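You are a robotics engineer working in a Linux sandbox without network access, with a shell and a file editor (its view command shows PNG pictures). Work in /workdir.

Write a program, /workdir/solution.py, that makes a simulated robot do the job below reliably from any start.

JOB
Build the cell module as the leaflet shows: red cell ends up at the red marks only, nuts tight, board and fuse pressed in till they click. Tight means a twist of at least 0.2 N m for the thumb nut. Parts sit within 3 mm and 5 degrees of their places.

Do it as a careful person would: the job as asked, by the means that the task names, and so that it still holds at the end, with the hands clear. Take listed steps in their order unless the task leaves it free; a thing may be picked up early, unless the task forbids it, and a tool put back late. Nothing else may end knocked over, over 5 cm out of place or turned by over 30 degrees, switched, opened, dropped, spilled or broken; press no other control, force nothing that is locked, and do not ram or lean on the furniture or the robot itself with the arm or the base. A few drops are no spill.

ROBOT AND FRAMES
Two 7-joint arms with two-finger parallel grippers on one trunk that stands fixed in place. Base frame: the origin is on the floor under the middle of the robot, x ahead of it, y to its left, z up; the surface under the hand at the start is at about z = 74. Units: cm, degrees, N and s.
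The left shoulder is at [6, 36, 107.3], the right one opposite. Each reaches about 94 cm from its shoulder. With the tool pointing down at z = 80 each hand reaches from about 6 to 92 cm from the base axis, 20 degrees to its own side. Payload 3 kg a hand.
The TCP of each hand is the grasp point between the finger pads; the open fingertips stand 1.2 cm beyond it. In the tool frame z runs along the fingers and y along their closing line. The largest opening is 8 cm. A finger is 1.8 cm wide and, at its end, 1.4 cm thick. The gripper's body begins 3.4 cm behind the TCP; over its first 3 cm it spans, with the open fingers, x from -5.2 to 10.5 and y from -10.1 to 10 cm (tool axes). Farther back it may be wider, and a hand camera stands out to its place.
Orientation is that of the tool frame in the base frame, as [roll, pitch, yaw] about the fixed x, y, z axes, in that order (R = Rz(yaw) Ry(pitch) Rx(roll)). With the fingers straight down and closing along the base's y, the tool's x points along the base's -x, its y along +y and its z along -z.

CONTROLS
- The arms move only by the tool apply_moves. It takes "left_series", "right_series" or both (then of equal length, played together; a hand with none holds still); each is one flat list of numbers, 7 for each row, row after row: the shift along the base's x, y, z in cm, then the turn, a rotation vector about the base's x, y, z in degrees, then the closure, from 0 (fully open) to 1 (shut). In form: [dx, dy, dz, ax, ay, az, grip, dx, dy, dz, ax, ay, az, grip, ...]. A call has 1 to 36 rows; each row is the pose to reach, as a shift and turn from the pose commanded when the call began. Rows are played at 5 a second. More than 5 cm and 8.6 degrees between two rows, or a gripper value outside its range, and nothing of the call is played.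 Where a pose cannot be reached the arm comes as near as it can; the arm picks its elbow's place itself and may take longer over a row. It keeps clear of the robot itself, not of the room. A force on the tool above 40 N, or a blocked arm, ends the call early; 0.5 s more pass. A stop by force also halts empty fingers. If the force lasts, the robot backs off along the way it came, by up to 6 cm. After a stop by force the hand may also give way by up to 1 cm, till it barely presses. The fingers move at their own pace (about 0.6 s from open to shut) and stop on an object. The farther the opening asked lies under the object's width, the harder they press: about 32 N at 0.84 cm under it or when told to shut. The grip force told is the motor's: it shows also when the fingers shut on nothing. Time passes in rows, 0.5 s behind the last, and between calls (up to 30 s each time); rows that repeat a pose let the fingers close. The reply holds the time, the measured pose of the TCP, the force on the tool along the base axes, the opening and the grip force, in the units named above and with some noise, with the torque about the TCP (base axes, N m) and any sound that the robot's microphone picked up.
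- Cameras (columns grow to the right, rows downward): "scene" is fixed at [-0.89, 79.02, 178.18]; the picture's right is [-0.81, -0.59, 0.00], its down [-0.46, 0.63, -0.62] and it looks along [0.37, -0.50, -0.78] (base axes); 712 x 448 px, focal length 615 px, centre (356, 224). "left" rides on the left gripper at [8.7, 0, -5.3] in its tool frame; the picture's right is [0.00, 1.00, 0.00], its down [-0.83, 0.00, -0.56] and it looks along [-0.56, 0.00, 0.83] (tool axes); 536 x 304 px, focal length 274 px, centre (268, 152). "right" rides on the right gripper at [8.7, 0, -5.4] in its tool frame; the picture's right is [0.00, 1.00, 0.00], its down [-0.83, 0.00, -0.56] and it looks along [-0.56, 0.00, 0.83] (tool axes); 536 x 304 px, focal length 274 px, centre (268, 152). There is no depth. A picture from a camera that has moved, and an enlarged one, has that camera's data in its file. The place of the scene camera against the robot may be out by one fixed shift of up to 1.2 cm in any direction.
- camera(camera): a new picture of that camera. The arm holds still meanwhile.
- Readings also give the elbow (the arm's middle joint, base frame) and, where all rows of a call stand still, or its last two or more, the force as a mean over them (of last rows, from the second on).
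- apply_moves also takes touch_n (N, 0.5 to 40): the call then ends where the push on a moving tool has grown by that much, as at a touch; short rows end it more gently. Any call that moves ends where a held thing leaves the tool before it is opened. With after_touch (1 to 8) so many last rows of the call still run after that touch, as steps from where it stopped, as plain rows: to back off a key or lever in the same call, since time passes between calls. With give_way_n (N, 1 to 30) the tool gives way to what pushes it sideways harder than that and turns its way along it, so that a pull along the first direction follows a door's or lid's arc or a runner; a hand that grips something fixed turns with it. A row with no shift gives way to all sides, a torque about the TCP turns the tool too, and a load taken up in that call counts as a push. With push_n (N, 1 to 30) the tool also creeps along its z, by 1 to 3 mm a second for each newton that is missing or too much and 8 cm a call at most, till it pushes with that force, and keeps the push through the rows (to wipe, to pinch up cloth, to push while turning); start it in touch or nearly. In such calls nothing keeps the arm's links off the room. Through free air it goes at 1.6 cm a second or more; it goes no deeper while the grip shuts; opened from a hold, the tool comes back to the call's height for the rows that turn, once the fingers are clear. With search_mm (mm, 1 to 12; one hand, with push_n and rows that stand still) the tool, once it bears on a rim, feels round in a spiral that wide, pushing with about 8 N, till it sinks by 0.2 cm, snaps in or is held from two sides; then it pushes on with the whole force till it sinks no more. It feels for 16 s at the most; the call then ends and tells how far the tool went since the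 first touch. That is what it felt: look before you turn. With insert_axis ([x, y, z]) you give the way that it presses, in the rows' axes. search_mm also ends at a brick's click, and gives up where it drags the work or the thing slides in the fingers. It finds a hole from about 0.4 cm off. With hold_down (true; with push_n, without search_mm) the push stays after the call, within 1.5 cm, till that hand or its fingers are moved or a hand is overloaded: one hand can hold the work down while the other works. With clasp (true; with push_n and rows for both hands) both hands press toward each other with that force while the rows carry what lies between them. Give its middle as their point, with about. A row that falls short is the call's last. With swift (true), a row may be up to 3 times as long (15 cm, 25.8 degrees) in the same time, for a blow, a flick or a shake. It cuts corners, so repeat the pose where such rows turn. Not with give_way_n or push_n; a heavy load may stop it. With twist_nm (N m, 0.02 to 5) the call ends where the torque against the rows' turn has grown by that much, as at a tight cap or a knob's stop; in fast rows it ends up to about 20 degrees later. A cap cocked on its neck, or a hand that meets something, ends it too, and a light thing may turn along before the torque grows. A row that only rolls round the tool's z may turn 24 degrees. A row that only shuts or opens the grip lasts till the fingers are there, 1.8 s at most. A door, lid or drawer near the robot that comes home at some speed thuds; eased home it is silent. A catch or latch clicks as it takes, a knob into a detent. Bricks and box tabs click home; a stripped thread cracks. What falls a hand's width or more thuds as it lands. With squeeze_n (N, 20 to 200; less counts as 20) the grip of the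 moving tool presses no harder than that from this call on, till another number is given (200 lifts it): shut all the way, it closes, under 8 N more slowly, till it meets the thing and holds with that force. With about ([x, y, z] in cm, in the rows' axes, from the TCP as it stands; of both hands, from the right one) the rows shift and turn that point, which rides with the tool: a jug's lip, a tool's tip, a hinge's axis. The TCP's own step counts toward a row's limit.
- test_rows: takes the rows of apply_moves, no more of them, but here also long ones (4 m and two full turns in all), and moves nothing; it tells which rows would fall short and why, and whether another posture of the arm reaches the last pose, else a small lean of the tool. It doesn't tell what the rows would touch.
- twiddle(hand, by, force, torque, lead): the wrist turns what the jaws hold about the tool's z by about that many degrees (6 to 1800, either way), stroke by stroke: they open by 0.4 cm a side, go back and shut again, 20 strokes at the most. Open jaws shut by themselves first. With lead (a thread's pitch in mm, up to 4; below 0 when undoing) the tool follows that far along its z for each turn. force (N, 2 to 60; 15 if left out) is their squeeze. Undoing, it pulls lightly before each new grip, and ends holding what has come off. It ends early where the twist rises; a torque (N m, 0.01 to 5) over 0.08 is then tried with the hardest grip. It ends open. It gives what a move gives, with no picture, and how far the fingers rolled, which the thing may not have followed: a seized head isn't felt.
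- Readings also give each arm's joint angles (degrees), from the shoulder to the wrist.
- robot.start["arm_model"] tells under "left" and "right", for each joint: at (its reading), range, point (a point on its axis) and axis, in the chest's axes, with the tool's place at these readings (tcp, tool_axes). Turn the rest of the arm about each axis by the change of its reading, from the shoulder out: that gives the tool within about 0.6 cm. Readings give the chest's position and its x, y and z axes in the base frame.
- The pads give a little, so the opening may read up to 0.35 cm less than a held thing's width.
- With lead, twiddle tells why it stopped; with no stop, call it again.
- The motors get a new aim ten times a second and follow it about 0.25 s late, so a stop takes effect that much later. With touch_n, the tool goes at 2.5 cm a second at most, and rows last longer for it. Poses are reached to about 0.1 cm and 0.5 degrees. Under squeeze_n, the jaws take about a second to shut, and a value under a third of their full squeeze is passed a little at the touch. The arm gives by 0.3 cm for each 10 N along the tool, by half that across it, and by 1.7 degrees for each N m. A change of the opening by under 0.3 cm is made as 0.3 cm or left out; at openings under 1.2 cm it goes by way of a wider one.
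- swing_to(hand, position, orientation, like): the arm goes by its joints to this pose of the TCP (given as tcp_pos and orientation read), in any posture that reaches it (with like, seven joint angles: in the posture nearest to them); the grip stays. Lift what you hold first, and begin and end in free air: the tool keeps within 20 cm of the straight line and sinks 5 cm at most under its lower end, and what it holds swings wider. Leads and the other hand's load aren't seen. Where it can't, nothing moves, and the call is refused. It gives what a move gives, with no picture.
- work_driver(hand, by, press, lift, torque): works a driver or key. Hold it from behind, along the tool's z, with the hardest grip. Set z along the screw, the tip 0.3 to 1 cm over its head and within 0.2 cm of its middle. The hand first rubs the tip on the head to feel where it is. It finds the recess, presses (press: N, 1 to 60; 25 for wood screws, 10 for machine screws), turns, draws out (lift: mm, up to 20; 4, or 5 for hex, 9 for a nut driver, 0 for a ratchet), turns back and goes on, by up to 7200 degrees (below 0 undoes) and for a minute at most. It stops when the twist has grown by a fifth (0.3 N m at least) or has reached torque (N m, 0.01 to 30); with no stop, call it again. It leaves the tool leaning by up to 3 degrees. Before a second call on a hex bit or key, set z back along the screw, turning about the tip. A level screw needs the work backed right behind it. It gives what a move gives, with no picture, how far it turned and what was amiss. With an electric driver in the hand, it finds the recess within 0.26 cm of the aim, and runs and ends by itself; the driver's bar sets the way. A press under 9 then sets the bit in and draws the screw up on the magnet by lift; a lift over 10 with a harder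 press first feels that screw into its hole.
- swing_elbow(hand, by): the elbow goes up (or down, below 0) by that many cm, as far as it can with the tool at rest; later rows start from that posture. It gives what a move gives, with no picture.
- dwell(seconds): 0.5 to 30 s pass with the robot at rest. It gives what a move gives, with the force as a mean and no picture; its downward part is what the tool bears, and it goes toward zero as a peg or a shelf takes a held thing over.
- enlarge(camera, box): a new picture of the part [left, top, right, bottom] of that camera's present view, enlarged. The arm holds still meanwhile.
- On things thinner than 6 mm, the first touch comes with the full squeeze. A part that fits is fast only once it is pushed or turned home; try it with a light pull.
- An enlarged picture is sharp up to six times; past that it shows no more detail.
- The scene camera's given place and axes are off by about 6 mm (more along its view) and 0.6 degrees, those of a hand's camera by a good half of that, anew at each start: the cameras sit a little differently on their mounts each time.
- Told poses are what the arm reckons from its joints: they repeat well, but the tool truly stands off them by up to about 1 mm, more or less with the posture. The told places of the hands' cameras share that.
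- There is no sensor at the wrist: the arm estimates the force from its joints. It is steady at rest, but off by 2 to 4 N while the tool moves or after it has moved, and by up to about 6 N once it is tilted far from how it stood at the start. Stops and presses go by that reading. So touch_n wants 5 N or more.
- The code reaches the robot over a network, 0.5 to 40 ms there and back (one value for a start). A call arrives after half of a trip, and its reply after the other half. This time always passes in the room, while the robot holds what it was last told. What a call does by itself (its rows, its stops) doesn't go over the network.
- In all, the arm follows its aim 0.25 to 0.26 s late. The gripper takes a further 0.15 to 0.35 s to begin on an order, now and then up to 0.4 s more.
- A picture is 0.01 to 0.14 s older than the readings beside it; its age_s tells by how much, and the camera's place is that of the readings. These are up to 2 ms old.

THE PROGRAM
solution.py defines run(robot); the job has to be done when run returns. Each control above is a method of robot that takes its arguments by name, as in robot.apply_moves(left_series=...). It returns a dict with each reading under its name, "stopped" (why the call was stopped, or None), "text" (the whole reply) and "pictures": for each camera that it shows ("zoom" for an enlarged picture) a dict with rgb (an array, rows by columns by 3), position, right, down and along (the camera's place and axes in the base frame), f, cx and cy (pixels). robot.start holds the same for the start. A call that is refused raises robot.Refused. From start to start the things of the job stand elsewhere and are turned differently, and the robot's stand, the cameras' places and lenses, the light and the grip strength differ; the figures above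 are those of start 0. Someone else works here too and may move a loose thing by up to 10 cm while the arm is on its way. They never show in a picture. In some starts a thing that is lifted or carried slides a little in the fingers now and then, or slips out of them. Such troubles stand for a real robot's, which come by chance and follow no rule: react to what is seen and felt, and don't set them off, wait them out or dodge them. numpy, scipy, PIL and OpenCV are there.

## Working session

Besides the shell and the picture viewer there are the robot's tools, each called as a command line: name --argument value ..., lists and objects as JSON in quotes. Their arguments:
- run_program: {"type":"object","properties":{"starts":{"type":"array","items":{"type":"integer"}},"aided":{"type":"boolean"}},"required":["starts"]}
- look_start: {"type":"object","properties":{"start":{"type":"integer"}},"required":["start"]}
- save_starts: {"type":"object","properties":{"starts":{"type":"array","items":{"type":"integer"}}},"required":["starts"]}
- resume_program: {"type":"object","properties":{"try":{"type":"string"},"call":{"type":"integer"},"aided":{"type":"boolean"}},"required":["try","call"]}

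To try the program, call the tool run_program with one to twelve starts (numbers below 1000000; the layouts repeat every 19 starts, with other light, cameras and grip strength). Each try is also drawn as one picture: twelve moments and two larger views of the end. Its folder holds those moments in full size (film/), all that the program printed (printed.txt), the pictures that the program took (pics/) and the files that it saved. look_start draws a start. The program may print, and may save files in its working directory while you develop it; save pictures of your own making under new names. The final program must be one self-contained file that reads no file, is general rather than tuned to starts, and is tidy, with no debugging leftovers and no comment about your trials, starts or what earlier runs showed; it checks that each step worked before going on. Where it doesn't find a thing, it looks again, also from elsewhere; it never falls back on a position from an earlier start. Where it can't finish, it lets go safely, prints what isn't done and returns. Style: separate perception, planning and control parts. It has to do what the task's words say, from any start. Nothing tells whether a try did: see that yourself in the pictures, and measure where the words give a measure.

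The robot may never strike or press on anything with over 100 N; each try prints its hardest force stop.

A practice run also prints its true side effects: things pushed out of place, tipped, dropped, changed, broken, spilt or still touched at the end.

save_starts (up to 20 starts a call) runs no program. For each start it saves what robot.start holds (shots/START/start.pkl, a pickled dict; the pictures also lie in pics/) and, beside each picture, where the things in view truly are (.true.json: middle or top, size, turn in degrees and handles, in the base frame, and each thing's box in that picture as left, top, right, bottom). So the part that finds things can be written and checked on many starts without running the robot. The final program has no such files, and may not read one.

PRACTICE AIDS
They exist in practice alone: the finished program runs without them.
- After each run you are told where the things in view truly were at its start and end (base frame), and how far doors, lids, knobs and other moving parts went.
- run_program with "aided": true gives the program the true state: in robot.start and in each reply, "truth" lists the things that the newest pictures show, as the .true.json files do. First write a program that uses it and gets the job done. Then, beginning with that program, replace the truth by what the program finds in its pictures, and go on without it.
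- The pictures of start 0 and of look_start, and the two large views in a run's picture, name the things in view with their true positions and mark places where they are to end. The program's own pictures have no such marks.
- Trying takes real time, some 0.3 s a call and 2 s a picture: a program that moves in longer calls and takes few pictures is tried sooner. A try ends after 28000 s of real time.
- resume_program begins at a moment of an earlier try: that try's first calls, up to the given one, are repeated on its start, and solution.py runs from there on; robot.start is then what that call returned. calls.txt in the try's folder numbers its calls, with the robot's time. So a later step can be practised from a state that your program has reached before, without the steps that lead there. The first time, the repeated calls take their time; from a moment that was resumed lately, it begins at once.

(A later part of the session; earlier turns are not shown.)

```bash
cd /workdir; cat src/70_job.py
```

```text
# ======================================================================================
# The job
# ======================================================================================

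MOUNT_DOUBT = [0.3, 0.3, 0.5, 0.3, 0.3, 0.3]
MOST_SETBACKS = 8
NUDGES = (0.0, -4.0, 2.0)  # how far ahead the views of the table are shifted when it is searched again
RUN_DOWN = 1980  # the turn that takes a nut most of the way down its stud
NUT_OPENING = WIDTHS[NUT] + 1.0
TIGHT = 0.2  # N m
MOST_STROKES, STRONG_GRIP = 36, 29.0
CLICK_FORCES = (18.0, 24.0, 30.0)
PADS = Shape(pad_prisms(), spacing=0.08)


class Job:
    def __init__(self, robot):
        self.scene = Scene()
        self.arms = [Arm(robot, side, self.scene) for side in ("left", "right")]
        self.seats, self.failed, self.just_surveyed = [], [], False

    def use(self, arm):
        """Gets the other arm out of the way, and this one into a good posture."""
        for one in self.arms:
            if not one.parked and (one is not arm or one.is_twisted()):
                one.park()
        return arm

    def planner(self):
        return Planner(self.scene, self.arms, self.failed)

    # Looking

    def visits(self, arm, poses):
        """Takes the arm to each of the poses in turn, but for those that it cannot go to."""
        for pose in poses:
            clear = clearance(self.scene, hand_at(pose, 8.0), most=1.0) >= 1.0 and arm.reach.strain(pose) < np.inf
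            route = clear and self.use(arm).way_to(pose, arm.opening if arm.load else 8.0)
            if route:
                arm.travel(pose, 8.0, route)
                yield True

    def view_from(self, arm, poses, points=None, most=None):
        return [arm.look(points) for _ in itertools.islice(self.visits(arm, poses), most)]

    def check_surroundings(self, arm):
        """Makes sure that nothing stands under the hand that has come there since the table was last searched."""
        strange = 0.0 if self.just_surveyed else self.scene.strange_area(arm.look())
        print("  strange %.1f" % strange, end="")  #D
        if strange > 2.0:
            raise Lost("a thing that was moved")

    def overview(self, nudge):
        """Pictures of the whole table from above."""
        (near, right), (_, left) = self.scene.low, self.scene.high
        pictures = []
        for arm, end in zip(self.arms, (left, right)):
            middle = (left + right) / 2
            spots = [(12, 0.2, 24), (12, 0.62, 24), (25, 0.62, 16)]
            poses = [view_pose(np.array([near + x + nudge + 47 * np.tan(np.radians(34 - lean)), middle + part * (end - middle), TABLE_Z]),
                               47 / np.cos(np.radians(34 - lean)), 0.0, lean) for x, part, lean in spots]
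            pictures += self.view_from(arm, poses)
        return pictures

    def calibrate(self, arm):
        """Finds how the hand camera truly sits, from its own fingers and from the base while the wrist turns over it."""
        base, pictures, gauges = self.scene.base, [], []
        spot = base.position + 17.0 * UP
        easy = -arm.reach.roll(tool_pose(spot))
        for spin in (-100, 0, 100):
            for picture in self.view_from(arm, [tool_pose(spot, easy + spin)], outline(base)):
                pictures.append(picture)
                gauges.append((arm.look(), Body(PADS, arm.pose)))
                gauges[-1][0].riders.clear()
        spreads = {base: [0.5, 0.5, 0.1, 0.1, 0.1, 1.0], arm.mount: MOUNT_DOUBT}
        fit(pictures, spreads, self.scene.things(), reach=0.7, rounds=8, gauges=gauges)
        share = fit(pictures, spreads, self.scene.things(), reach=0.1, rounds=3, gauges=gauges)
        print("calibrated", arm.side, len(pictures), "%.2f" % share, np.array([agreement([p], [b]) for p, b in gauges]), offset_from(np.eye(4), arm.mount.pose), base.position, np.array([yaw_of(base.pose), tilt_of(base.pose)]))  #D
        base.pose = flat_pose(*base.position[:2], yaw_of(base.pose))
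        if len(pictures) < 2 or share < 0.4:
            raise Lost("the base")

    def get_to_know(self, nudge):
        """Finds the table, and on it the base, calibrates the hand cameras and finds everything else."""
        first = []
        for arm in self.arms:
            arm.parked = True
        for arm in self.arms:
            arm.travel(view_pose(np.array([52.0, 0.7 * arm.reach.shoulder[1], TABLE_Z]), 54.0, 0.0, 22.0), 8.0)
            first.append(arm.look())
        self.scene.set_table(*Finder(first).find_table())
        pictures = self.overview(nudge)
        self.scene.read_frame(pictures)
        for arm in self.arms[::-1]:
            self.calibrate(arm)
        self.scene.read(pictures)
        self.seats = assembly_order(self.scene.base, self.arms[0].reach.shoulder)

    def survey(self, nudge):
        self.scene.read(self.overview(nudge), [arm.load for arm in self.arms if arm.load])
        self.just_surveyed = True

    def find_again(self, arm, thing, pick):
        """Takes a close look at a loose thing and its surroundings; at one that has fallen, from more sides."""
        yaw = swing_and_yaw(pick)[1]
        others = [view_pose(thing.position, away, yaw + spin, 8.0) for away in (22.0, 32.0) for spin in (0, 45, -45, 90, -90)]
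        if not any(self.visits(arm, [above(tool_pose(pick[:3, 3], yaw), 8.0), *others])):
            raise Lost(f"a view of the {thing.kind.name}")
        self.check_surroundings(arm)
        pictures = [arm.look(outline(thing), margin=1.0)]
        if is_lying(thing) or thing.astray:
            poses = [view_pose(thing.position, 24.0, yaw + spin, lean) for spin, lean in ((-20, -8.0), (20, 32.0))]
            pictures += self.view_from(arm, poses, outline(thing))
        before = thing.pose  #D
        share = fit(pictures, {thing: resting_doubt(thing, 0.4)}, self.scene.things(), reach=0.6, rounds=8)
        if share < 0.4 and len(pictures) > 1:
            thing.pose = self.scene.finder(pictures, thing).best_near(thing, 0.7, 15.0).pose
            share = agreement(pictures, [thing], self.scene.things())
        print("  look", thing.kind.name, len(pictures), "share %.2f" % share, thing.position - before[:3, 3], thing.position, "%.0f" % tilt_of(thing.pose))  #D
        if share < 0.4:
            raise Lost(f"the {thing.kind.name}")

    def check_hold(self, arm):
        """Measures how the load sits in the fingers, between which it may have slid or swung. Tells whether that worked."""
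        load, expected = arm.load, arm.load.pose
        for size in (1.0, 10.0):
            picture = arm.look(outline(load), margin=0.3 + 0.2 * size)
            picture.riders.pop()
            spreads = doubt(arm.hold, [0.08, 0.03, 0.15, 0.3, 1.5, 0.3], pivot=0.4 * UP)
            if size > 1:
                wide = doubt(arm.hold, [0.6, 0.03, 1.2, 0.5, 12.0, 0.5], pivot=0.4 * UP)
                load.pose = hunt(self.scene.finder([picture]).canvases, load, wide)
            share = fit([picture], {load: spreads}, self.scene.things(), reach=0.2, rounds=8)
            print("  hold %.2f" % share, (inverse(arm.pose) @ load.pose)[:3, 3] - arm.hold[:3, 3], rotation_between(arm.hold, inverse(arm.pose) @ load.pose))  #D
            if share > 0.55:
                arm.hold = inverse(arm.pose) @ load.pose
                return True
        load.pose = expected
        return False

    def check_place(self, holder, pictures):
        """Measures where the module, the clamp bar on it or the fuse stand is."""
        scene, target, parts = self.scene, holder, [holder]
        if holder is scene.base:
            target, parts = Thing(scene.module_kind(vague=[CELL]), holder.pose), [holder, *scene.mounted]
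        spreads = doubt(holder.pose, [0.2, 0.2, 0.04, 0.05, 0.05, 0.5])
        before = holder.pose  #D
        share = fit(pictures, {target: spreads}, scene.things(*parts), reach=0.4, rounds=8)
        print("  place", holder.kind.name, len(pictures), "%.2f" % share, offset_from(before, target.pose))  #D
        if share < 0.45:
            raise Lost(f"the {holder.kind.name}")
        holder.pose = target.pose
        if holder is not scene.stand:
            scene.keep_together(holder)

    def side_views(self, arm):
        """Two pictures of the module from its long side that faces the robot."""
        base = self.scene.base
        across = wrap(2 * heading(base.pose[:3, 1])) / 2
        poses = [view_pose(base.position + 6 * UP, 24.0, across + spin, 8.0) for spin in (-25, 25, 0, -50, 50)]
        return self.view_from(arm, poses, outline(base), most=2)

    def inspect(self, thing, pictures):
        """Measures how a part that was just mounted sits. Tells whether it is in its seat, else takes it for loose."""
        scene, spreads = self.scene, {}
        if len(pictures) > 1:
            spreads = {part: doubt(part.pose, [0.1, 0.1, 0.05, 0.3, 0.3, 0.5])
                       for part in [scene.base, *scene.mounted] if part.kind is not CELL}
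        spreads[thing] = doubt(thing.pose, [0.15, 0.15, 0.1 + thing.seat.catch / 3, 1.0, 1.0, 1.0])
        fit(pictures, spreads, scene.things(), reach=0.4, rounds=8)
        share, (distance, angle) = agreement(pictures, [thing], scene.things()), thing.seat.errors(scene, thing)
        print("  inspect", len(pictures), "%.2f" % share, offset_from(thing.seat.pose(scene), thing.pose))  #D
        if share < 0.3 or distance > 0.3 or angle > 4.0:
            scene.unmount(thing)
        scene.note_places()
        return thing in scene.mounted

    # Moving things

    def first_feasible(self, seat, start_over):
        """The best move toward the seat that its arm can follow, with the route to its start."""
        for moves in self.planner().choices(seat, start_over):
            for move in moves[:3] + moves[3:60:6]:
                arm, grip = self.use(move.arm), move.grip
                load = arm.carried() or Load(move.thing.shape, held_pose(move.thing, grip, move.pick))
                poses = [above(move.place, grip.width, load), move.place]
                if not arm.load:
                    poses = [above(move.pick, grip.opening()), move.pick, above(move.pick, grip.width, load), *poses]
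                if arm.way_to(poses[0], grip.opening(), then=poses[1:]):
                    return move
        raise Lost(f"a way to take the {seat.kind.name}")

    def take(self, move):
        arm, thing, grip = move.arm, move.thing, move.grip
        self.find_again(arm, thing, move.pick)
        pick = grip.on(thing.pose)
        hand = hand_at(pick, grip.opening())
        if clearance(self.scene, hand, thing) < 0:
            raise Lost(f"the room round the {thing.kind.name}")
        arm.travel(above(pick, grip.opening()), grip.opening())
        arm.descend(raised(pick, outline(thing)[:, 2].max() + 0.5 - lowest(hand)))
        if arm.creep(pick, 0.35) and arm.pose[2, 3] - pick[2, 3] > 0.25:
            raise Lost(f"the room round the {thing.kind.name}")
        arm.set_opening(0.0)
        print("  gripped", arm.side, arm.opening, np.round(grip[0], 1), grip[1:], (arm.pose[:3, 3] - pick[:3, 3]))  #D
        if not -0.5 < arm.opening - grip.width < 0.25:
            arm.set_opening(grip.opening())
            raise Lost(f"the {thing.kind.name}")
        arm.load, arm.grip, arm.hold = thing, grip, held_pose(thing, grip, arm.pose)
        self.scene.loose.remove(thing)
        arm.follow([raised(arm.pose, 1.5)])

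    def let_go(self, arm):
        """Opens the fingers as far as there is room, and lifts the hand."""
        arm.load = None
        wider = [min(8.0, arm.grip.width + more) for more in (2.0, 1.0)]
        arm.set_opening(next((opening for opening in wider if clearance(self.scene, hand_at(arm.pose, opening)) > 0.3
                              and lowest(hand_at(arm.pose, opening)) > TABLE_Z + 0.05), arm.grip.width + RELEASE))
        arm.follow([raised(arm.pose, 1.5), above(arm.pose, arm.opening)])

    def hover(self, arm, place):
        """Takes the load over its place, or a little beside that if it stands out better there."""
        pose = above(place, arm.opening, arm.carried())
        if not any(self.visits(arm, before_plain_ground(self.scene, pose, arm.carried()))):
            arm.travel(pose)

    def put_down(self, arm, goal, near):
        """Sets the load down on a free spot of the table."""
        def place():
            return off_table(tool_for(arm.load.kind, goal, arm.hold, near), arm.grip.width)

        self.hover(arm, place())
        seen = self.check_hold(arm)
        if seen:
            self.check_surroundings(arm)
        arm.descend(raised(place(), 0.8 if seen else 4.0))
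        met = arm.creep(raised(place(), -0.1), 0.12)
        print("  put down", met, arm.pose[2, 3] - place()[2, 3])  #D
        thing = arm.load
        self.let_go(arm)
        thing.pose, thing.astray = goal, not seen
        self.scene.loose.append(thing)

    def line_up(self, arm, seat, near):
        """Brings the load just over its seat, by close looks at both. Gives the hand's pose with the load home."""
        def place():
            return tool_for(seat.kind, seat.pose(self.scene), arm.hold, near)

        holder = seat.holder(self.scene)
        if seat.kind is CELL:
            self.hover(arm, place())
            self.check_place(holder, [arm.look(outline(holder))])
        else:
            over = raised(above(place(), arm.opening, arm.carried()), 3.0)
            across = holder.pose[:3, 1] * (12.0 if seat.support is BASE else 6.0)
            poses = [shift(*part * across) @ over for part in (-1, 1, -0.5, 0.5)] + [over, raised(over, -3.0)]
            self.check_place(holder, self.view_from(arm, poses, outline(holder), most=2))
            self.hover(arm, place())
        if not self.check_hold(arm):
            raise Lost(f"the {seat.kind.name} in the fingers")
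        arm.descend(raised(place(), seat.entry + 0.6))
        if seat.kind is CELL:
            spot = seat.pose(self.scene)[:3, 3]
            self.check_place(holder, [arm.look(spot + list(itertools.product((-5, 5), (-5, 5), (-3,))))])
        arm.follow([raised(place(), seat.entry + 0.3)])
        return place()

    def lower_in(self, arm, seat, home):
        """Lowers the load into its seat, and feels for the way in if it bears on a rim."""
        def stuck():
            return arm.pose[2, 3] - home[2, 3] > seat.catch + 0.4

        arm.clicked = False
        met = arm.creep(raised(home, seat.entry - 0.3), 0.1) or arm.creep(raised(home, -0.2), 0.15)
        print("  seat", met, "%.2f" % (arm.pose[2, 3] - home[2, 3]), arm.reply[arm.side + "_wrist_force"], arm.pose[:2, 3] - home[:2, 3])  #D
        if stuck():
            arm.push([10.0], search_mm=3.0)
            print("  felt", "%.2f" % (arm.pose[2, 3] - home[2, 3]), arm.reply[arm.side + "_wrist_force"], arm.pose[:2, 3] - home[:2, 3])  #D
        if stuck():
            raise Lost(f"the seat of the {seat.name}")

    def run_down(self, arm, seat):
        """Takes a fresh, centred grip on the nut that rests on its stud, and turns it most of the way down."""
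        arm.load = None
        arm.set_opening(NUT_OPENING)
        resting = raised(seat.pose(self.scene), seat.catch)
        arm.follow([tool_pose(apply(resting, NUT_GRIP), swing_and_yaw(arm.pose)[1])])
        arm.screw(RUN_DOWN)

    def deliver(self, move):
        arm, thing, seat = move.arm, move.thing, move.seat
        if not seat:
            return self.put_down(arm, move.goal, move.place)
        self.lower_in(arm, seat, self.line_up(arm, seat, move.place))
        if seat.kind is NUT:
            self.run_down(arm, seat)
        elif seat.catch:
            arm.push(CLICK_FORCES)
            thing.fast = arm.clicked
        self.let_go(arm)
        if seat is IN_STAND:
            thing.pose = seat.pose(self.scene)
            self.scene.loose.append(thing)
            return
        self.scene.mount(thing, seat)
        if not thing.fast and not self.inspect(thing, [arm.look(outline(thing))] if seat.kind is CELL else self.side_views(arm)):
            raise Lost(f"the {thing.kind.name}, which is not in its seat")

    def advance(self, seat, start_over):
        """Makes one move toward filling the seat."""
        move = self.first_feasible(seat, start_over)
        self.failed.append(move)
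        if not move.arm.load:
            self.take(move)
        self.deliver(move)
        self.failed.pop()
        self.just_surveyed = False

    # Making things fast

    def reach_for(self, thing, opening):
        """Brings a hand to a mounted part, with room for its wrist to turn either way. Gives the arm."""
        picks = self.planner().picks(thing, fastening_grips(thing))
        for _, arm, grip, pose, _ in sorted(picks, key=lambda pick: pick.cost + abs(pick.arm.reach.roll(pick.pose)) / 60)[:6]:
            if self.use(arm).way_to(above(pose, 8.0), 8.0, then=[pose]):
                self.check_place(self.scene.mounted_of(BAR)[0], self.side_views(arm))
                arm.travel(above(grip.on(thing.pose), opening), opening)
                arm.descend(grip.on(thing.pose))
                return arm
        raise Lost(f"a way to the {thing.seat.name}")

    def tighten(self, nut):
        """Turns a nut on until it withstands the twist that counts as tight, and then gives it some more.
        A weak grip slips soon after that twist; then the bar is pressed down, so that the nut turns further."""
        nut.pose = raised(nut.pose, nut.seat.pose(self.scene)[2, 3] - nut.position[2])
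        self.scene.note_places()
        arm = self.reach_for(nut, NUT_OPENING)
        middle, firm = arm.pose, 0
        for _ in range(MOST_STROKES):
            force, resisted = arm.wring(middle, 80, twist_nm=0.9 * TIGHT)
            firm += resisted
            if firm == 2:
                for _ in range(2):
                    arm.wring(middle, 40, twist_nm=1.6 * TIGHT)
                if force < STRONG_GRIP:
                    arm.wring(middle, 32, press=12.0)
                return arm.withdraw()
        raise Lost(f"the {nut.seat.name}, which does not get tight")

    def press(self, thing):
        """Presses a part that has not clicked yet home with the shut fingers."""
        arm = self.reach_for(thing, 0.0)
        arm.clicked = False
        arm.creep(raised(arm.pose, -1.0), 0.15)
        arm.push(CLICK_FORCES)
        arm.withdraw()
        thing.fast = arm.clicked
        if not thing.fast:
            raise Lost(f"the {thing.seat.name}, which does not click")

    def fasten(self, seat):
        """Makes the parts of the seat's step fast. Each nut lifts the bar's other end, so they are tightened in turn."""
        parts = self.scene.mounted_of(seat.kind)
        if seat.kind is not NUT:
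            return self.press(*parts)
        for nut in (parts[1], parts[0], parts[1]):
            self.tighten(nut)
        for nut in parts:
            nut.fast = True

    # The whole

    def nearest_arm(self):
        return min(self.arms, key=lambda arm: length(arm.reach.shoulder - self.scene.base.position))

    def recover(self, setbacks):
        """Lifts the hands clear, lets things come to rest and looks at the whole table anew."""
        for arm in self.arms:
            arm.withdraw()
        for arm in self.arms:
            if setbacks % 3 == 0:
                arm.park()
        self.arms[0].call("dwell", seconds=2.0)
        self.survey(NUDGES[(setbacks - 1) % len(NUDGES)])
        for seat in self.scene.empty(self.seats):
            for thing in [thing for thing in self.scene.loose if thing.kind is seat.kind and seat.is_open(self.scene)]:
                if np.less(seat.errors(self.scene, thing), (0.6, 10.0)).all():
                    self.scene.loose.remove(thing)
                    self.scene.mount(thing, seat)
                    self.inspect(thing, self.side_views(self.nearest_arm()))

    def work_left(self):
        return unfinished(self.scene, self.seats)

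    def build(self):
        """Works through the seats in their order, and gives up after too many setbacks in a row."""
        setbacks, in_doubt = 0, False
        while (not self.seats or self.work_left()) and setbacks < MOST_SETBACKS:
            before = self.work_left()
            try:
                if not self.seats:
                    self.get_to_know(NUDGES[setbacks % len(NUDGES)])
                elif in_doubt:
                    self.recover(setbacks)
                elif self.scene.empty(before[:1]):
                    self.advance(before[0], start_over=setbacks > 1)
                else:
                    self.fasten(before[0])
                in_doubt = False
            except Lost as lost:
                print(f"Looking again for {lost}.")
                setbacks, in_doubt = setbacks + 1, True
            if not in_doubt and (not before or len(self.work_left()) < len(before)):
                setbacks = 0

    def lay_down(self, arm):
        """Gets rid of a load gently, on the first free spot of the table that the hand can get over."""
        over = above(arm.pose, arm.opening, arm.carried())
        spots = self.planner().free_spots(arm.load, 4.0, 20)
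        if not any(self.visits(arm, [shift(*(spot - arm.load.position[:2])) @ over for spot in spots])):
            raise Lost(f"a free spot for the {arm.load.kind.name}")
        arm.creep(raised(arm.pose, TABLE_Z - lowest(arm.load)), 0.3)
        self.let_go(arm)

    def leave(self):
        """Empties the hands and takes them clear of everything."""
        for step, arm in itertools.product((self.lay_down, Arm.withdraw, Arm.park), self.arms):
            try:
                if arm.load or step != self.lay_down:
                    step(arm)
            except Lost as lost:
                print(f"Could not find {lost}.")


def run(robot):
    job = Job(robot)
    try:
        job.build()
    finally:
        job.leave()
    left = [seat.name for seat in job.work_left()] if job.seats else ["everything"]
    print(f"Not done: {', '.join(left)}." if left else "The module is built.")
```

```bash
cd /workdir; cat src/50_plan.py
```

```text
# ======================================================================================
# Planning
# ======================================================================================

DOWN = turn(y=180)
TIP = 1.2  # how far the fingertips stand beyond the TCP
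RELEASE = 0.45  # how much wider than a thing the fingers open to let it go
TRAVEL_Z = TABLE_Z + 12.0  # the hands and their loads travel above this
RESTING = np.array([-17.0, 6.0, 0.0, 106.0, 0.0, 68.0, -17.0])  # joint angles with the hand high and to the side
UPRIGHT = np.array([-17.0, 0.0, 0.0, 112.0, 0.0, 68.0, -17.0])  # the same with the first and third axes in line
CAMERA = shift(8.665, 0.0, -5.365) @ turn(y=-34.2) @ turn(z=90)  # a hand camera in its tool frame


@functools.lru_cache(maxsize=None)
def hand_shape(opening):
    return Shape(hand_prisms(opening, margin=0.15))


@functools.lru_cache(maxsize=None)
def finger_shape(opening):
    """The fingers as they hide things in the hand's own pictures."""
    return Shape(finger_prisms(opening, margin=0.2))


def hand_at(pose, opening):
    return Body(hand_shape(round(opening, 1)), pose)


def lowest(body):
    return apply(body.pose, body.shape.wire)[:, 2].min()


def clearance(scene, body, *without, most=1.0):
    """The gap between a body and everything else but the table, up to most."""
    points = apply(body.pose, body.shape.wire)
    low, high = points.min(0) - most, points.max(0) + most
    gap = most
    for other in scene.things(*without) + scene.room:
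        corners = outline(other)
        if (corners.min(0) < high).all() and (corners.max(0) > low).all():
            gap = separation(body, other, gap)
            if gap < 0:
                break
    return gap


def swing_and_yaw(pose):
    """Splits a tool pose into a level rotation vector, its tilt, and the yaw of the upright tool."""
    axis = np.cross(-UP, pose[:3, 2])
    swing = unit(axis) * (180.0 - tilt_of(pose))
    return swing, yaw_of(inverse(turn(*swing)) @ pose @ DOWN)


class Reach:
    """A rough model of an arm, to rank poses before the robot is asked about them."""

    WRIST, OFFSET, UPPER_ARM, FOREARM, MOST = 20.7, 8.8, 32.7, 39.3, 70.0

    def __init__(self, model, chest):
        self.shoulder = np.array(model["point"][0]) + chest
        self.sense = np.sign(np.dot(model["axis"][6], model["tool_axes"][2]))
        self.middle = -np.mean(model["range"][6]) * self.sense
        self.half_range = np.ptp(model["range"][6]) / 2
        self.model, self.chest = model, chest

    def tool_at(self, joints):
        """The tool pose at these joint angles."""
        model, pose = self.model, shift(*self.model["tcp"])
        pose[:3, :3] = Rotation.from_matrix(np.transpose(model["tool_axes"])).as_matrix()
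        for point, axis, angle in reversed(list(zip(model["point"], model["axis"], joints - model["at"]))):
            pose = shift(*point) @ turn(*angle * unit(axis)) @ shift(*np.negative(point)) @ pose
        return shift(*self.chest) @ pose

    def posture(self, pose):
        """With the elbow at its highest: the line from the shoulder to the wrist, how far the tool is bent
        down from the forearm, and how far the last joint stands from the middle of its range."""
        aside = unit(apply(inverse(pose), self.shoulder) * [1, 1, 0])
        line = apply(pose, self.OFFSET * aside - self.WRIST * UP) - self.shoulder
        stretch, along = length(line), unit(line)
        part = (stretch ** 2 + self.UPPER_ARM ** 2 - self.FOREARM ** 2) / (2 * stretch)
        upper_arm = part * along + np.sqrt(max(self.UPPER_ARM ** 2 - part ** 2, 0.0)) * unit(UP - along * along[2])
        plane = np.array([-UP, unit(line * [1, 1, 0])])
        bend = heading(plane @ (line - upper_arm)) - heading(plane @ pose[:3, 2]) - 12.0
        return line, bend, wrap(heading(apply(inverse(pose), self.shoulder + upper_arm)) - self.middle)

    def roll(self, pose):
        return self.posture(pose)[2]

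    def strain(self, pose):
        """From 0 for an easy pose to infinity for one out of reach."""
        line, bend, roll = self.posture(pose)
        nearest, farthest = length(np.maximum(line, [-np.inf, -np.inf, 0.0])), length(line)  # on the way down to it
        if nearest < 22.0 or farthest > self.MOST or abs(roll) > self.half_range - 12:
            return np.inf
        return (max(farthest - 62.0, 29.0 - nearest, 0.0) / 5) ** 2 + (max(10 - bend, 0.0) / 20) ** 2 + (roll / 150) ** 4

    def line(self, start, end, step=3.0, turn_step=12.0, eased=False):
        """Poses from start to end; the tool turns the way round that keeps the last joint in its range."""
        (swing, yaw), (last_swing, last_yaw) = swing_and_yaw(start), swing_and_yaw(end)
        round_shoulder = wrap(heading(end[:3, 3] - self.shoulder) - heading(start[:3, 3] - self.shoulder))
        expected = self.roll(end) - self.roll(start) + round_shoulder
        spin = expected + wrap(last_yaw - yaw - expected)
        size = max(length(end[:3, 3] - start[:3, 3]) / step, (abs(spin) + length(last_swing - swing)) / turn_step)
        if eased:
            count = int(size + 2.5)
            speeds = np.minimum(np.minimum(np.arange(count), np.arange(count)[::-1]) * 0.4 + 0.3, 1.0)
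            while speeds.sum() < size:
                speeds = np.insert(speeds, len(speeds) // 2, 1.0)
        else:
            speeds = np.ones(int(size) + 1)
        return [shift(*(start[:3, 3] + part * (end[:3, 3] - start[:3, 3]))) @ turn(*(swing + part * (last_swing - swing)))
                @ turn(z=yaw + part * spin) @ DOWN for part in np.cumsum(speeds) / speeds.sum()]


Load = namedtuple("Load", "shape hold")  # hold is its pose in the tool frame


def moving_bodies(pose, opening, load):
    return [hand_at(pose, opening)] + ([Body(load.shape, pose @ load.hold)] if load else [])


def above(pose, opening, load=None):
    """The pose, lifted straight up to the height for travel."""
    return raised(pose, max(0.0, TRAVEL_Z - min(lowest(body) for body in moving_bodies(pose, opening, load))))


def routes(scene, reach, start, end, opening, load=None):
    """Lists of corners that lead from start to end clear of everything: up, across and down."""
    first, last = above(start, opening, load), above(end, opening, load)
    first_gap, last_gap = (min(clearance(scene, body) for body in moving_bodies(pose, opening, load)) for pose in (first, last))
    if last_gap < 0:
        return
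    wanted = min(first_gap, last_gap) - 0.2
    for lift, back in ((0, 0), (4, 0), (0, 12), (9, 0), (6, 16), (16, 0), (16, 16)):
        corners = [raised(first, lift), raised(last, lift)]
        if back:
            across = reach.line(*corners)
            corners.insert(1, shift(x=-back) @ across[len(across) // 2])
        samples = [pose for one, other in zip(corners, corners[1:]) for pose in reach.line(one, other, 2.5, 15.0)]
        bodies = [body for pose in samples for body in moving_bodies(pose, opening, load)]
        if all(lowest(body) > TRAVEL_Z - 2.5 and clearance(scene, body) >= wanted for body in bodies):
            yield corners + [end]


def view_pose(target, distance, yaw, lean):
    """The tool pose from which the hand camera looks at a point from that far."""
    camera = tool_pose([0, 0, 0], yaw, lean) @ CAMERA
    return tool_pose(target - distance * camera[:3, 2] - camera[:3, 3], yaw, lean)


def before_plain_ground(scene, pose, load):
    """The pose and some beside it; first those at which the camera sees the fewest like things behind the load."""
    def clutter(option):
        eye = (option @ CAMERA)[:3, 3]
        rays = unit(apply(option @ load.hold, 1.25 * load.shape.wire) - eye)
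        return sum(np.isfinite(thing.shape.cast(apply(inverse(thing.pose), eye), rays @ thing.pose[:3, :3])[0]).sum()
                   for thing in scene.things() if thing.shape is load.shape)

    return sorted((shift(*aside * pose[:3, 1] * [1, 1, 0]) @ pose for aside in (0, 3, -3, 5, -5, 8, -8)), key=clutter)


def off_table(tool, width):
    """The tool pose, lifted as far as the fingertips need to clear the table."""
    tips = list(itertools.product((-0.9, 0.9), (-width / 2 - 1.7, width / 2 + 1.7), (TIP,)))
    return raised(tool, max(0.0, TABLE_Z + 0.12 - apply(tool, tips)[:, 2].min()))


class Grip(namedtuple("Grip", "point along width spin lean askew roll aside cost", defaults=[0.0] * 6)):
    """A way to take a thing. The TCP goes to a point of it, and the tool's yaw stands spin degrees from its
    axis number along. Gripped askew, the thing turns to the pads; aside moves the TCP along the tool's x and up."""

    def on(self, pose):
        yaw = self.spin + self.askew + (0.0 if self.along is None else heading(pose[:3, self.along]))
        tool = tool_pose(apply(pose, self.point), yaw) @ shift(self.aside, 0.0, -1.6 * abs(self.aside))
        return off_table(tool @ turn(x=self.roll) @ turn(y=self.lean), self.width)

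    def opening(self):
        """How wide the fingers stand on the way down."""
        askew = np.radians(abs(self.askew))
        return min(8.0, self.width / np.cos(askew) + 1.8 * np.tan(askew) + 0.7)


WIDTHS = {CELL: 2 * CELL_RADIUS, NUT: 2 * NUT_RADIUS, BAR: BAR_WIDTH, BOARD: BOARD_WIDTH,
          SHORT_STRIP: STRIP_WIDTH, LONG_STRIP: STRIP_WIDTH, FUSE: FUSE_WIDTH}
NUT_GRIP = (0, 0, TIP + 0.25)


def upright_grips(thing):
    """Grips from above on a thing that stands as it will be mounted."""
    kind = thing.kind
    if not kind.symmetry:
        point = (0, 0, np.sign(thing.pose[2, 2]) * (CELL_LENGTH / 2 - 0.15)) if kind is CELL else NUT_GRIP
        return [Grip(point, None, WIDTHS[kind], spin) for spin in range(-180, 180, 15)]
    if kind is FUSE:
        return [Grip((0, 0, FUSE_HEIGHT - 0.3), 0, FUSE_THICKNESS, spin) for spin in (0, 180)]
    places, height = {BAR: ((0, 2, -2), 0.13), BOARD: ((0, 1, -1), 0.13),
                      SHORT_STRIP: ((0, 2, -2), 0.72), LONG_STRIP: ((0, 2, -2, 7.7), 0.72)}[kind]
    plain_end = 1.0 if kind is BOARD else 0.0  # the camera measures the board best by its connector
    return [Grip((x, 0, TIP + height), 0, WIDTHS[kind], spin, cost=abs(x) / 4 + cost)
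            for x in places for spin, cost in ((0, 0.0), (180, plain_end))]


def righting_grips(thing, end):
    """Slanted grips on a lying cell or fuse, after which it can be turned with that end (1 or -1) up."""
    tilt = np.degrees(np.arccos(end * thing.pose[2, 2]))
    places, most = ((2.4, 1.2), (48, 30)) if thing.kind is CELL else ((1.8,), (50, 32))
    if thing.kind is CELL and tilt < 60:
        places = (CELL_LENGTH / 2 - 0.15, *places)
    return [Grip((0, 0, end * z), 2, WIDTHS[thing.kind], spin + (180 if end < 0 else 0), sense * min(tilt, lean), cost=number / 2)
            for number, z in enumerate(places) for spin, sense, lean in zip((0, 180), (1, -1), most)]


def shifting_grips(thing):
    """All grips that can take a thing out of a tight spot and put it down elsewhere as it lies."""
    kind, width = thing.kind, WIDTHS[thing.kind]
    if not is_lying(thing) and (kind is FUSE or not kind.symmetry):
        return [grip._replace(lean=lean, cost=abs(lean) / 20) for grip in upright_grips(thing) for lean in (0, 25, -20)]
    if kind is CELL:
        along, points = 2, [(0, 0, z) for z in (0, 1.3, -1.3, 2.6, -2.6)]
    elif kind is FUSE:
        along, points = 2, [(0, 0, 1.0), (0, 0, 1.6)]
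    else:
        reach = min(kind.shape.high[0] - 1.0, 7.0)
        along, points = 0, [(x, 0, TIP) for x in np.linspace(-reach, reach, 5)]
    askews = (0, 11, -11, 22, -22) if kind is FUSE else (0, 15, -15, 30, -30, 42, -42)
    grips = [Grip(point, along, width, spin, lean, askew, roll)
             for point, spin, lean, askew, roll in itertools.product(
                 points, (0, 180), (0, 22, -22, 45), askews, (0, 12, -12) if kind is CELL else (0,))]
    if kind is CELL:
        grips += [Grip((0, 0, 0), 2, CELL_LENGTH, spin, lean, askew, 0, aside)
                  for spin, lean, askew, aside in itertools.product(
                      (90, -90), (0, 12, -12, 24, -24), (0, 8, -8), (0, 0.3, -0.3, 0.6, -0.6))]
    if kind is FUSE:
        grips += [Grip((0, 0, (FUSE_HEIGHT - BLADE_LENGTH) / 2), 2, FUSE_HEIGHT + BLADE_LENGTH, spin, 0, askew)
                  for spin, askew in itertools.product((90, -90), askews)]
    return [grip._replace(cost=length(np.multiply(grip.point, [1, 0, kind is CELL])) / 3 + abs(grip.askew) / 12 + abs(grip.lean) / 25
                          + abs(grip.roll) / 8 + 2 * abs(grip.aside) + 0.5 * (grip.spin % 180 != 0)) for grip in grips]


def fastening_grips(thing):
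    """Where the hand goes to tighten a nut, or to press on the top of another part."""
    if thing.kind is NUT:
        return upright_grips(thing)
    return [Grip((0, 0, thing.shape.high[2] + TIP + 0.4), 0, 0.0, spin) for spin in range(-180, 180, 90)]


def held_pose(thing, grip, tool):
    """The thing's pose in the tool frame once the pads have centred and squared it."""
    hold = inverse(tool) @ thing.pose
    point = apply(hold, grip.point)
    if thing.kind.symmetry or abs(hold[1, 2]) > 0.75:
        axis = hold[:3, np.abs(hold[1, :3]).argmax()]
        square = aligning(axis, axis * [0, 1, 0])
    else:
        square = aligning(hold[:3, 2], hold[:3, 2] * [1, 0, 1])
    return shift(*point * [1, 0, 1]) @ square @ shift(*-point) @ hold


def tool_for(kind, goal, hold, near):
    """The tool pose, of those like near, that puts the held thing at its goal."""
    if kind.symmetry:
        options = [goal @ turn(z=spin) @ inverse(hold) for spin in range(0, 360, kind.symmetry)]
        return min(options, key=lambda pose: length(rotation_between(near, pose)))
    turned = aligning((near @ hold)[:3, 2], goal[:3, 2]) @ near
    return shift(*(goal[:3, 3] - (turned @ hold)[:3, 3])) @ turned


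def tools_for(kind, goal, hold, step=15):
    """All tool poses that put the held thing at its goal."""
    first = goal @ inverse(hold)
    if not kind.symmetry and abs(goal[2, 2]) > 0.9:
        goal = shift(*goal[:3, 3]) @ turn(z=wrap(yaw_of(goal) - swing_and_yaw(first)[1])) @ shift(*-goal[:3, 3]) @ goal
    return [goal @ turn(z=spin) @ inverse(hold) for spin in range(0, 360, kind.symmetry or step)]


def levelled(thing):
    """The thing as it would rest on a level top at the origin, turned as little as it takes."""
    pose = shift(*-thing.position) @ thing.pose
    if thing.kind is CELL and is_lying(thing):
        pose = aligning(pose[:3, 2], pose[:3, 2] * [1, 1, 0]) @ pose
    else:
        axis = np.abs(pose[2, :3]).argmax()
        pose = aligning(pose[:3, axis] * np.sign(pose[2, axis]), UP) @ pose
    return raised(pose, -lowest(Body(thing.shape, pose)))


class Seat(namedtuple("Seat", "name kind support relative entry catch", defaults=[0.0])):
    """The place of a part, relative to its support. The part first meets that entry cm above its place.
    One that has to be turned or pressed home rests catch cm above it until then."""

    def holder(self, scene):
        return scene.base if self.support is BASE else scene.stand if self.support is STAND else scene.mounted_of(BAR)[0]

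    def is_open(self, scene):
        """Whether its support is there and nothing is mounted in it."""
        return bool(scene.empty([self]) and (self.support is not BAR or scene.mounted_of(BAR)))

    def pose(self, scene):
        return self.holder(scene).pose @ self.relative

    def errors(self, scene, thing):
        """The distance and the angle by which a part is off this seat."""
        goal = self.pose(scene)
        away = thing.position - goal[:3, 3]
        away[2] -= 0.0 if thing.fast else np.clip(away[2], 0.0, self.catch)
        if not self.kind.symmetry:
            return length(away), tilt_of(inverse(goal) @ thing.pose)
        return length(away), min(length(rotation_between(goal @ turn(z=spin), thing.pose))
                                 for spin in range(0, 360, self.kind.symmetry))


IN_STAND = Seat("fuse in its stand", FUSE, STAND, shift(z=STAND_TOP), BLADE_LENGTH)


def assembly_order(base, shoulder):
    """The seats in the leaflet's order. Each row is filled toward the shoulder, so that the camera sees the next pocket."""
    pockets = sorted(POCKETS, key=lambda pocket: (pocket.y, -length(apply(base.pose, [pocket.x, 0, 0]) - shoulder)))
    cells = [Seat(f"cell {round(x / PITCH) + 4} of the {'long' if y < 0 else 'short'} row", CELL, BASE,
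                  shift(x, y, CELL_FOOT + CELL_LENGTH / 2) @ turn(x=0 if red_up else 180), POCKET_RIM - CELL_FOOT)
             for x, y, red_up in pockets]
    strip_z = BAR_Z - STRIP_HEIGHT
    nut_z = BAR_Z + BAR_HEIGHT
    return cells + [
        Seat("blue strip", SHORT_STRIP, BASE, shift(-PITCH / 2, ROW_Y, strip_z), 0.6),
        Seat("orange strip", LONG_STRIP, BASE, shift(0.0, -ROW_Y, strip_z), 0.6),
        Seat("clamp bar", BAR, BASE, shift(z=BAR_Z), STUD_TOP - BAR_Z),
        Seat("first nut", NUT, BAR, shift(-STUD_X, 0.0, BAR_HEIGHT), STUD_TOP - nut_z, 0.6),
        Seat("second nut", NUT, BAR, shift(STUD_X, 0.0, BAR_HEIGHT), STUD_TOP - nut_z, 0.6),
        Seat("board", BOARD, BAR, shift(BOARD_X, 0.0, PAD_TOP), 0.6, 0.15),
        Seat("fuse", FUSE, BAR, shift(HOLDER_X, 0.0, HOLDER_TOP) @ turn(z=90), BLADE_LENGTH, 0.5)]


def unfinished(scene, seats):
    """The seats that still need work, step by step; within a step, all parts are put on before any is made fast."""
    slack = [thing.seat for thing in scene.mounted if thing.seat.catch and not thing.fast]
    steps = [seat.kind for seat in seats]
    return sorted(scene.empty(seats) + slack, key=lambda seat: steps.index(seat.kind))


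Pick = namedtuple("Pick", "cost arm grip pose hold")
Move = namedtuple("Move", "cost arm thing grip pick place goal seat")  # seat is None for a spot on the table


class Planner:
    """Chooses the arm, the grip and the poses for moving a thing."""

    LEAST_GAP = 0.05

    def __init__(self, scene, arms, failed):
        self.scene, self.arms, self.failed, self.gaps = scene, arms, failed, {}

    def cost(self, arm, pose, opening, thing):
        """How awkward a pose of the hand is; infinite where it is out of reach or touches something."""
        strain = arm.reach.strain(pose)
        if strain == np.inf:
            return strain
        key = (thing, round(opening, 1), *np.round(pose[:3].ravel(), 2))
        if key not in self.gaps:
            hand = hand_at(pose, opening)
            self.gaps[key] = clearance(self.scene, hand, thing, most=0.6) if lowest(hand) > TABLE_Z else -1.0
        gap = self.gaps[key]
        return strain + 6 * (0.6 - gap) ** 2 if gap > self.LEAST_GAP else np.inf

    def picks(self, thing, grips, most=16):
        """The best ways to take the thing, some for each arm."""
        picks = []
        for arm in self.arms:
            own = []
            for grip in sorted(grips, key=lambda one: one.cost):
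                if len(own) >= most and grip.cost > own[most - 1].cost:
                    break
                pose = grip.on(thing.pose)
                across = max(0.0, -np.sign(arm.reach.shoulder[1]) * pose[1, 3])
                tries = sum(move.arm is arm and length(offset_from(move.pick, pose) / [1, 1, 1, 20, 20, 20]) < 0.6
                            for move in self.failed)
                cost = grip.cost + self.cost(arm, pose, grip.opening(), thing) + across / 10 + 0.5 * arm.parked + tries ** 2
                if cost < np.inf and separation(hand_at(pose, grip.opening()), thing) > 0:
                    own = sorted([*own, Pick(cost, arm, grip, pose, held_pose(thing, grip, pose))], key=lambda pick: pick.cost)
            picks += own[:most]
        return picks

    def places(self, arm, thing, hold, width, goal):
        """(cost, pose) for each pose of the hand that sets the held thing at its goal."""
        for pose in tools_for(thing.kind, goal, hold):
            lifted = off_table(pose, width)
            if tilt_of(pose) > 115 and lifted[2, 3] - pose[2, 3] < 0.35:
                cost = self.cost(arm, lifted, width + RELEASE, thing)
                if cost < np.inf:
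                    yield cost + (180 - tilt_of(pose)) / 60, lifted

    def moves(self, thing, picks, goal, seat=None):
        moves = []
        for cost, arm, grip, pick, hold in picks:
            for more, place in self.places(arm, thing, hold, grip.width, goal):
                turning = abs(arm.reach.roll(place) - arm.reach.roll(pick)) / 300
                if thing.kind is not CELL or not seat or abs(place[:3, 0] @ self.scene.base.pose[:3, 0]) > 0.99:
                    moves.append(Move(cost + more + turning, arm, thing, grip, pick, place, goal, seat))
        return moves

    def free_spots(self, thing, room, most):
        """Points of the table with that much room round them, those near the thing and the module first."""
        scene = self.scene
        xs, ys = (np.arange(low + room + 1, high - room - 1, 2.0) for low, high in zip(scene.low, scene.high))
        spots = np.array(list(itertools.product(xs, ys))).reshape(-1, 2)
        taken = np.vstack([apply(other.pose, other.shape.wire[::3])[:, :2] for other in scene.things(thing)])
        gaps = cKDTree(taken).query(spots)[0]
        away = np.linalg.norm(spots - (thing.position[:2] + scene.base.position[:2]) / 2, axis=1)
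        chosen = []
        for index in np.argsort(away / 8 - np.minimum(gaps, 9)):
            spot = spots[index]
            if gaps[index] > room and spot[0] < scene.leaflet.position[0] - room and all(length(spot - other) > 5 for other in chosen):
                chosen.append(spot)
        return chosen[:most]

    def table_goals(self, thing, rest, most=8):
        """Poses on free parts of the table in which the thing rests in that way."""
        turns = [0] if not thing.kind.symmetry and abs(rest[2, 2]) > 0.9 else sorted(range(-150, 181, 30), key=abs)
        for (x, y), yaw in itertools.product(self.free_spots(thing, 4.0, most), turns):
            goal = flat_pose(x, y, yaw) @ rest
            body = Body(thing.shape, goal)
            corners = outline(body)[:, :2]
            on_table = (corners > self.scene.low + 2).all() and (corners < self.scene.high - 2).all()
            if on_table and clearance(self.scene, body, thing, most=2.0) >= 2.0:
                yield goal

    def shifting(self, thing, seat):
        """(grips, goals, seat) for putting the thing elsewhere as it rests; a cell with the wrong end up is laid down."""
        if thing.kind is CELL and seat and thing.pose[2, 2] * seat.relative[2, 2] < 0 and not is_lying(thing):
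            grips = [grip._replace(point=np.multiply(grip.point, 0.7), lean=-42) for grip in upright_grips(thing)]
            return grips, self.table_goals(thing, CELL.rests[2]), None
        return shifting_grips(thing), self.table_goals(thing, levelled(thing)), None

    def righting(self, thing, seat):
        """(grips, goals, seat) for standing up a lying cell on the table, or the fuse in its stand."""
        if is_lying(thing) and thing.kind is FUSE and self.scene.stand:
            return righting_grips(thing, 1), [IN_STAND.pose(self.scene)], IN_STAND
        if is_lying(thing) and thing.kind is CELL:
            end = np.sign(seat.relative[2, 2])
            return righting_grips(thing, end), self.table_goals(thing, CELL.rests[int(end < 0)]), None
        return [], [], None

    def first_moves(self, thing, seat, stages, held=()):
        """Moves that begin a way through the stages to the seat. held is the pick of a thing already in a hand."""
        if not stages:
            goal = seat.pose(self.scene)
            grips = upright_grips(thing) if thing.pose[:3, 2] @ goal[:3, 2] > 0.9 else []
            if thing.kind in (CELL, FUSE) and is_lying(thing):
                grips = righting_grips(thing, np.sign(goal[2, 2]))
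            return self.moves(thing, held or self.picks(thing, grips), goal, seat)
        grips, goals, stop = stages[0](thing, seat)
        start, picks, found = thing.pose, held or self.picks(thing, grips), []
        for goal in goals if picks else ():
            thing.pose = goal
            after = [move.cost for move in self.first_moves(thing, seat, stages[1:])] if seat else [0.0]
            thing.pose = start
            moves = after and self.moves(thing, picks, goal, stop)
            if moves:
                found.append([move._replace(cost=move.cost + min(after)) for move in moves])
            if len(found) >= 8:
                break
        return sum(found, [])

    def ways(self, things, seat, held=()):
        """Lists of moves that take one of the things toward the seat; the first lists get there in the fewest moves."""
        for stages in ((), (self.righting,), (self.shifting,), (self.shifting, self.righting)):
            for group in (things[:3], things[3:]):
                yield [move for thing in group for move in self.first_moves(thing, seat, stages, held)]

    def clearing(self, things, held=()):
        """Moves that only put one of the things on a free part of the table."""
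        yield [move for thing in things for move in self.first_moves(thing, None, (self.shifting,), held)]

    def choices(self, seat, start_over=False):
        """Lists of moves toward filling the seat, the best first. What lies in the way is dealt with before."""
        goal, blocking = seat.pose(self.scene), self.scene.in_the_way()
        things = sorted((thing for thing in self.scene.loose if thing.kind is seat.kind),
                        key=lambda thing: length(thing.position - goal[:3, 3]))
        fitting = [thing for thing in things if thing.pose[:3, 2] @ goal[:3, 2] > -0.9]
        held = [Pick(0.0, arm, arm.grip, arm.pose, arm.hold) for arm in self.arms if arm.load]
        if held:
            load = held[0].arm.load
            going_on = load.kind is seat.kind and not start_over and not blocking
            lists = [self.ways([load] if going_on else [], seat, held), self.clearing([load], held)]
        else:
            lists = [self.ways([thing for thing in fitting if blocking == [thing]], seat), self.clearing(blocking),
                     self.ways(fitting or things, seat)]
        return (sorted(moves, key=lambda move: move.cost) for moves in itertools.chain(*lists) if moves)
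```

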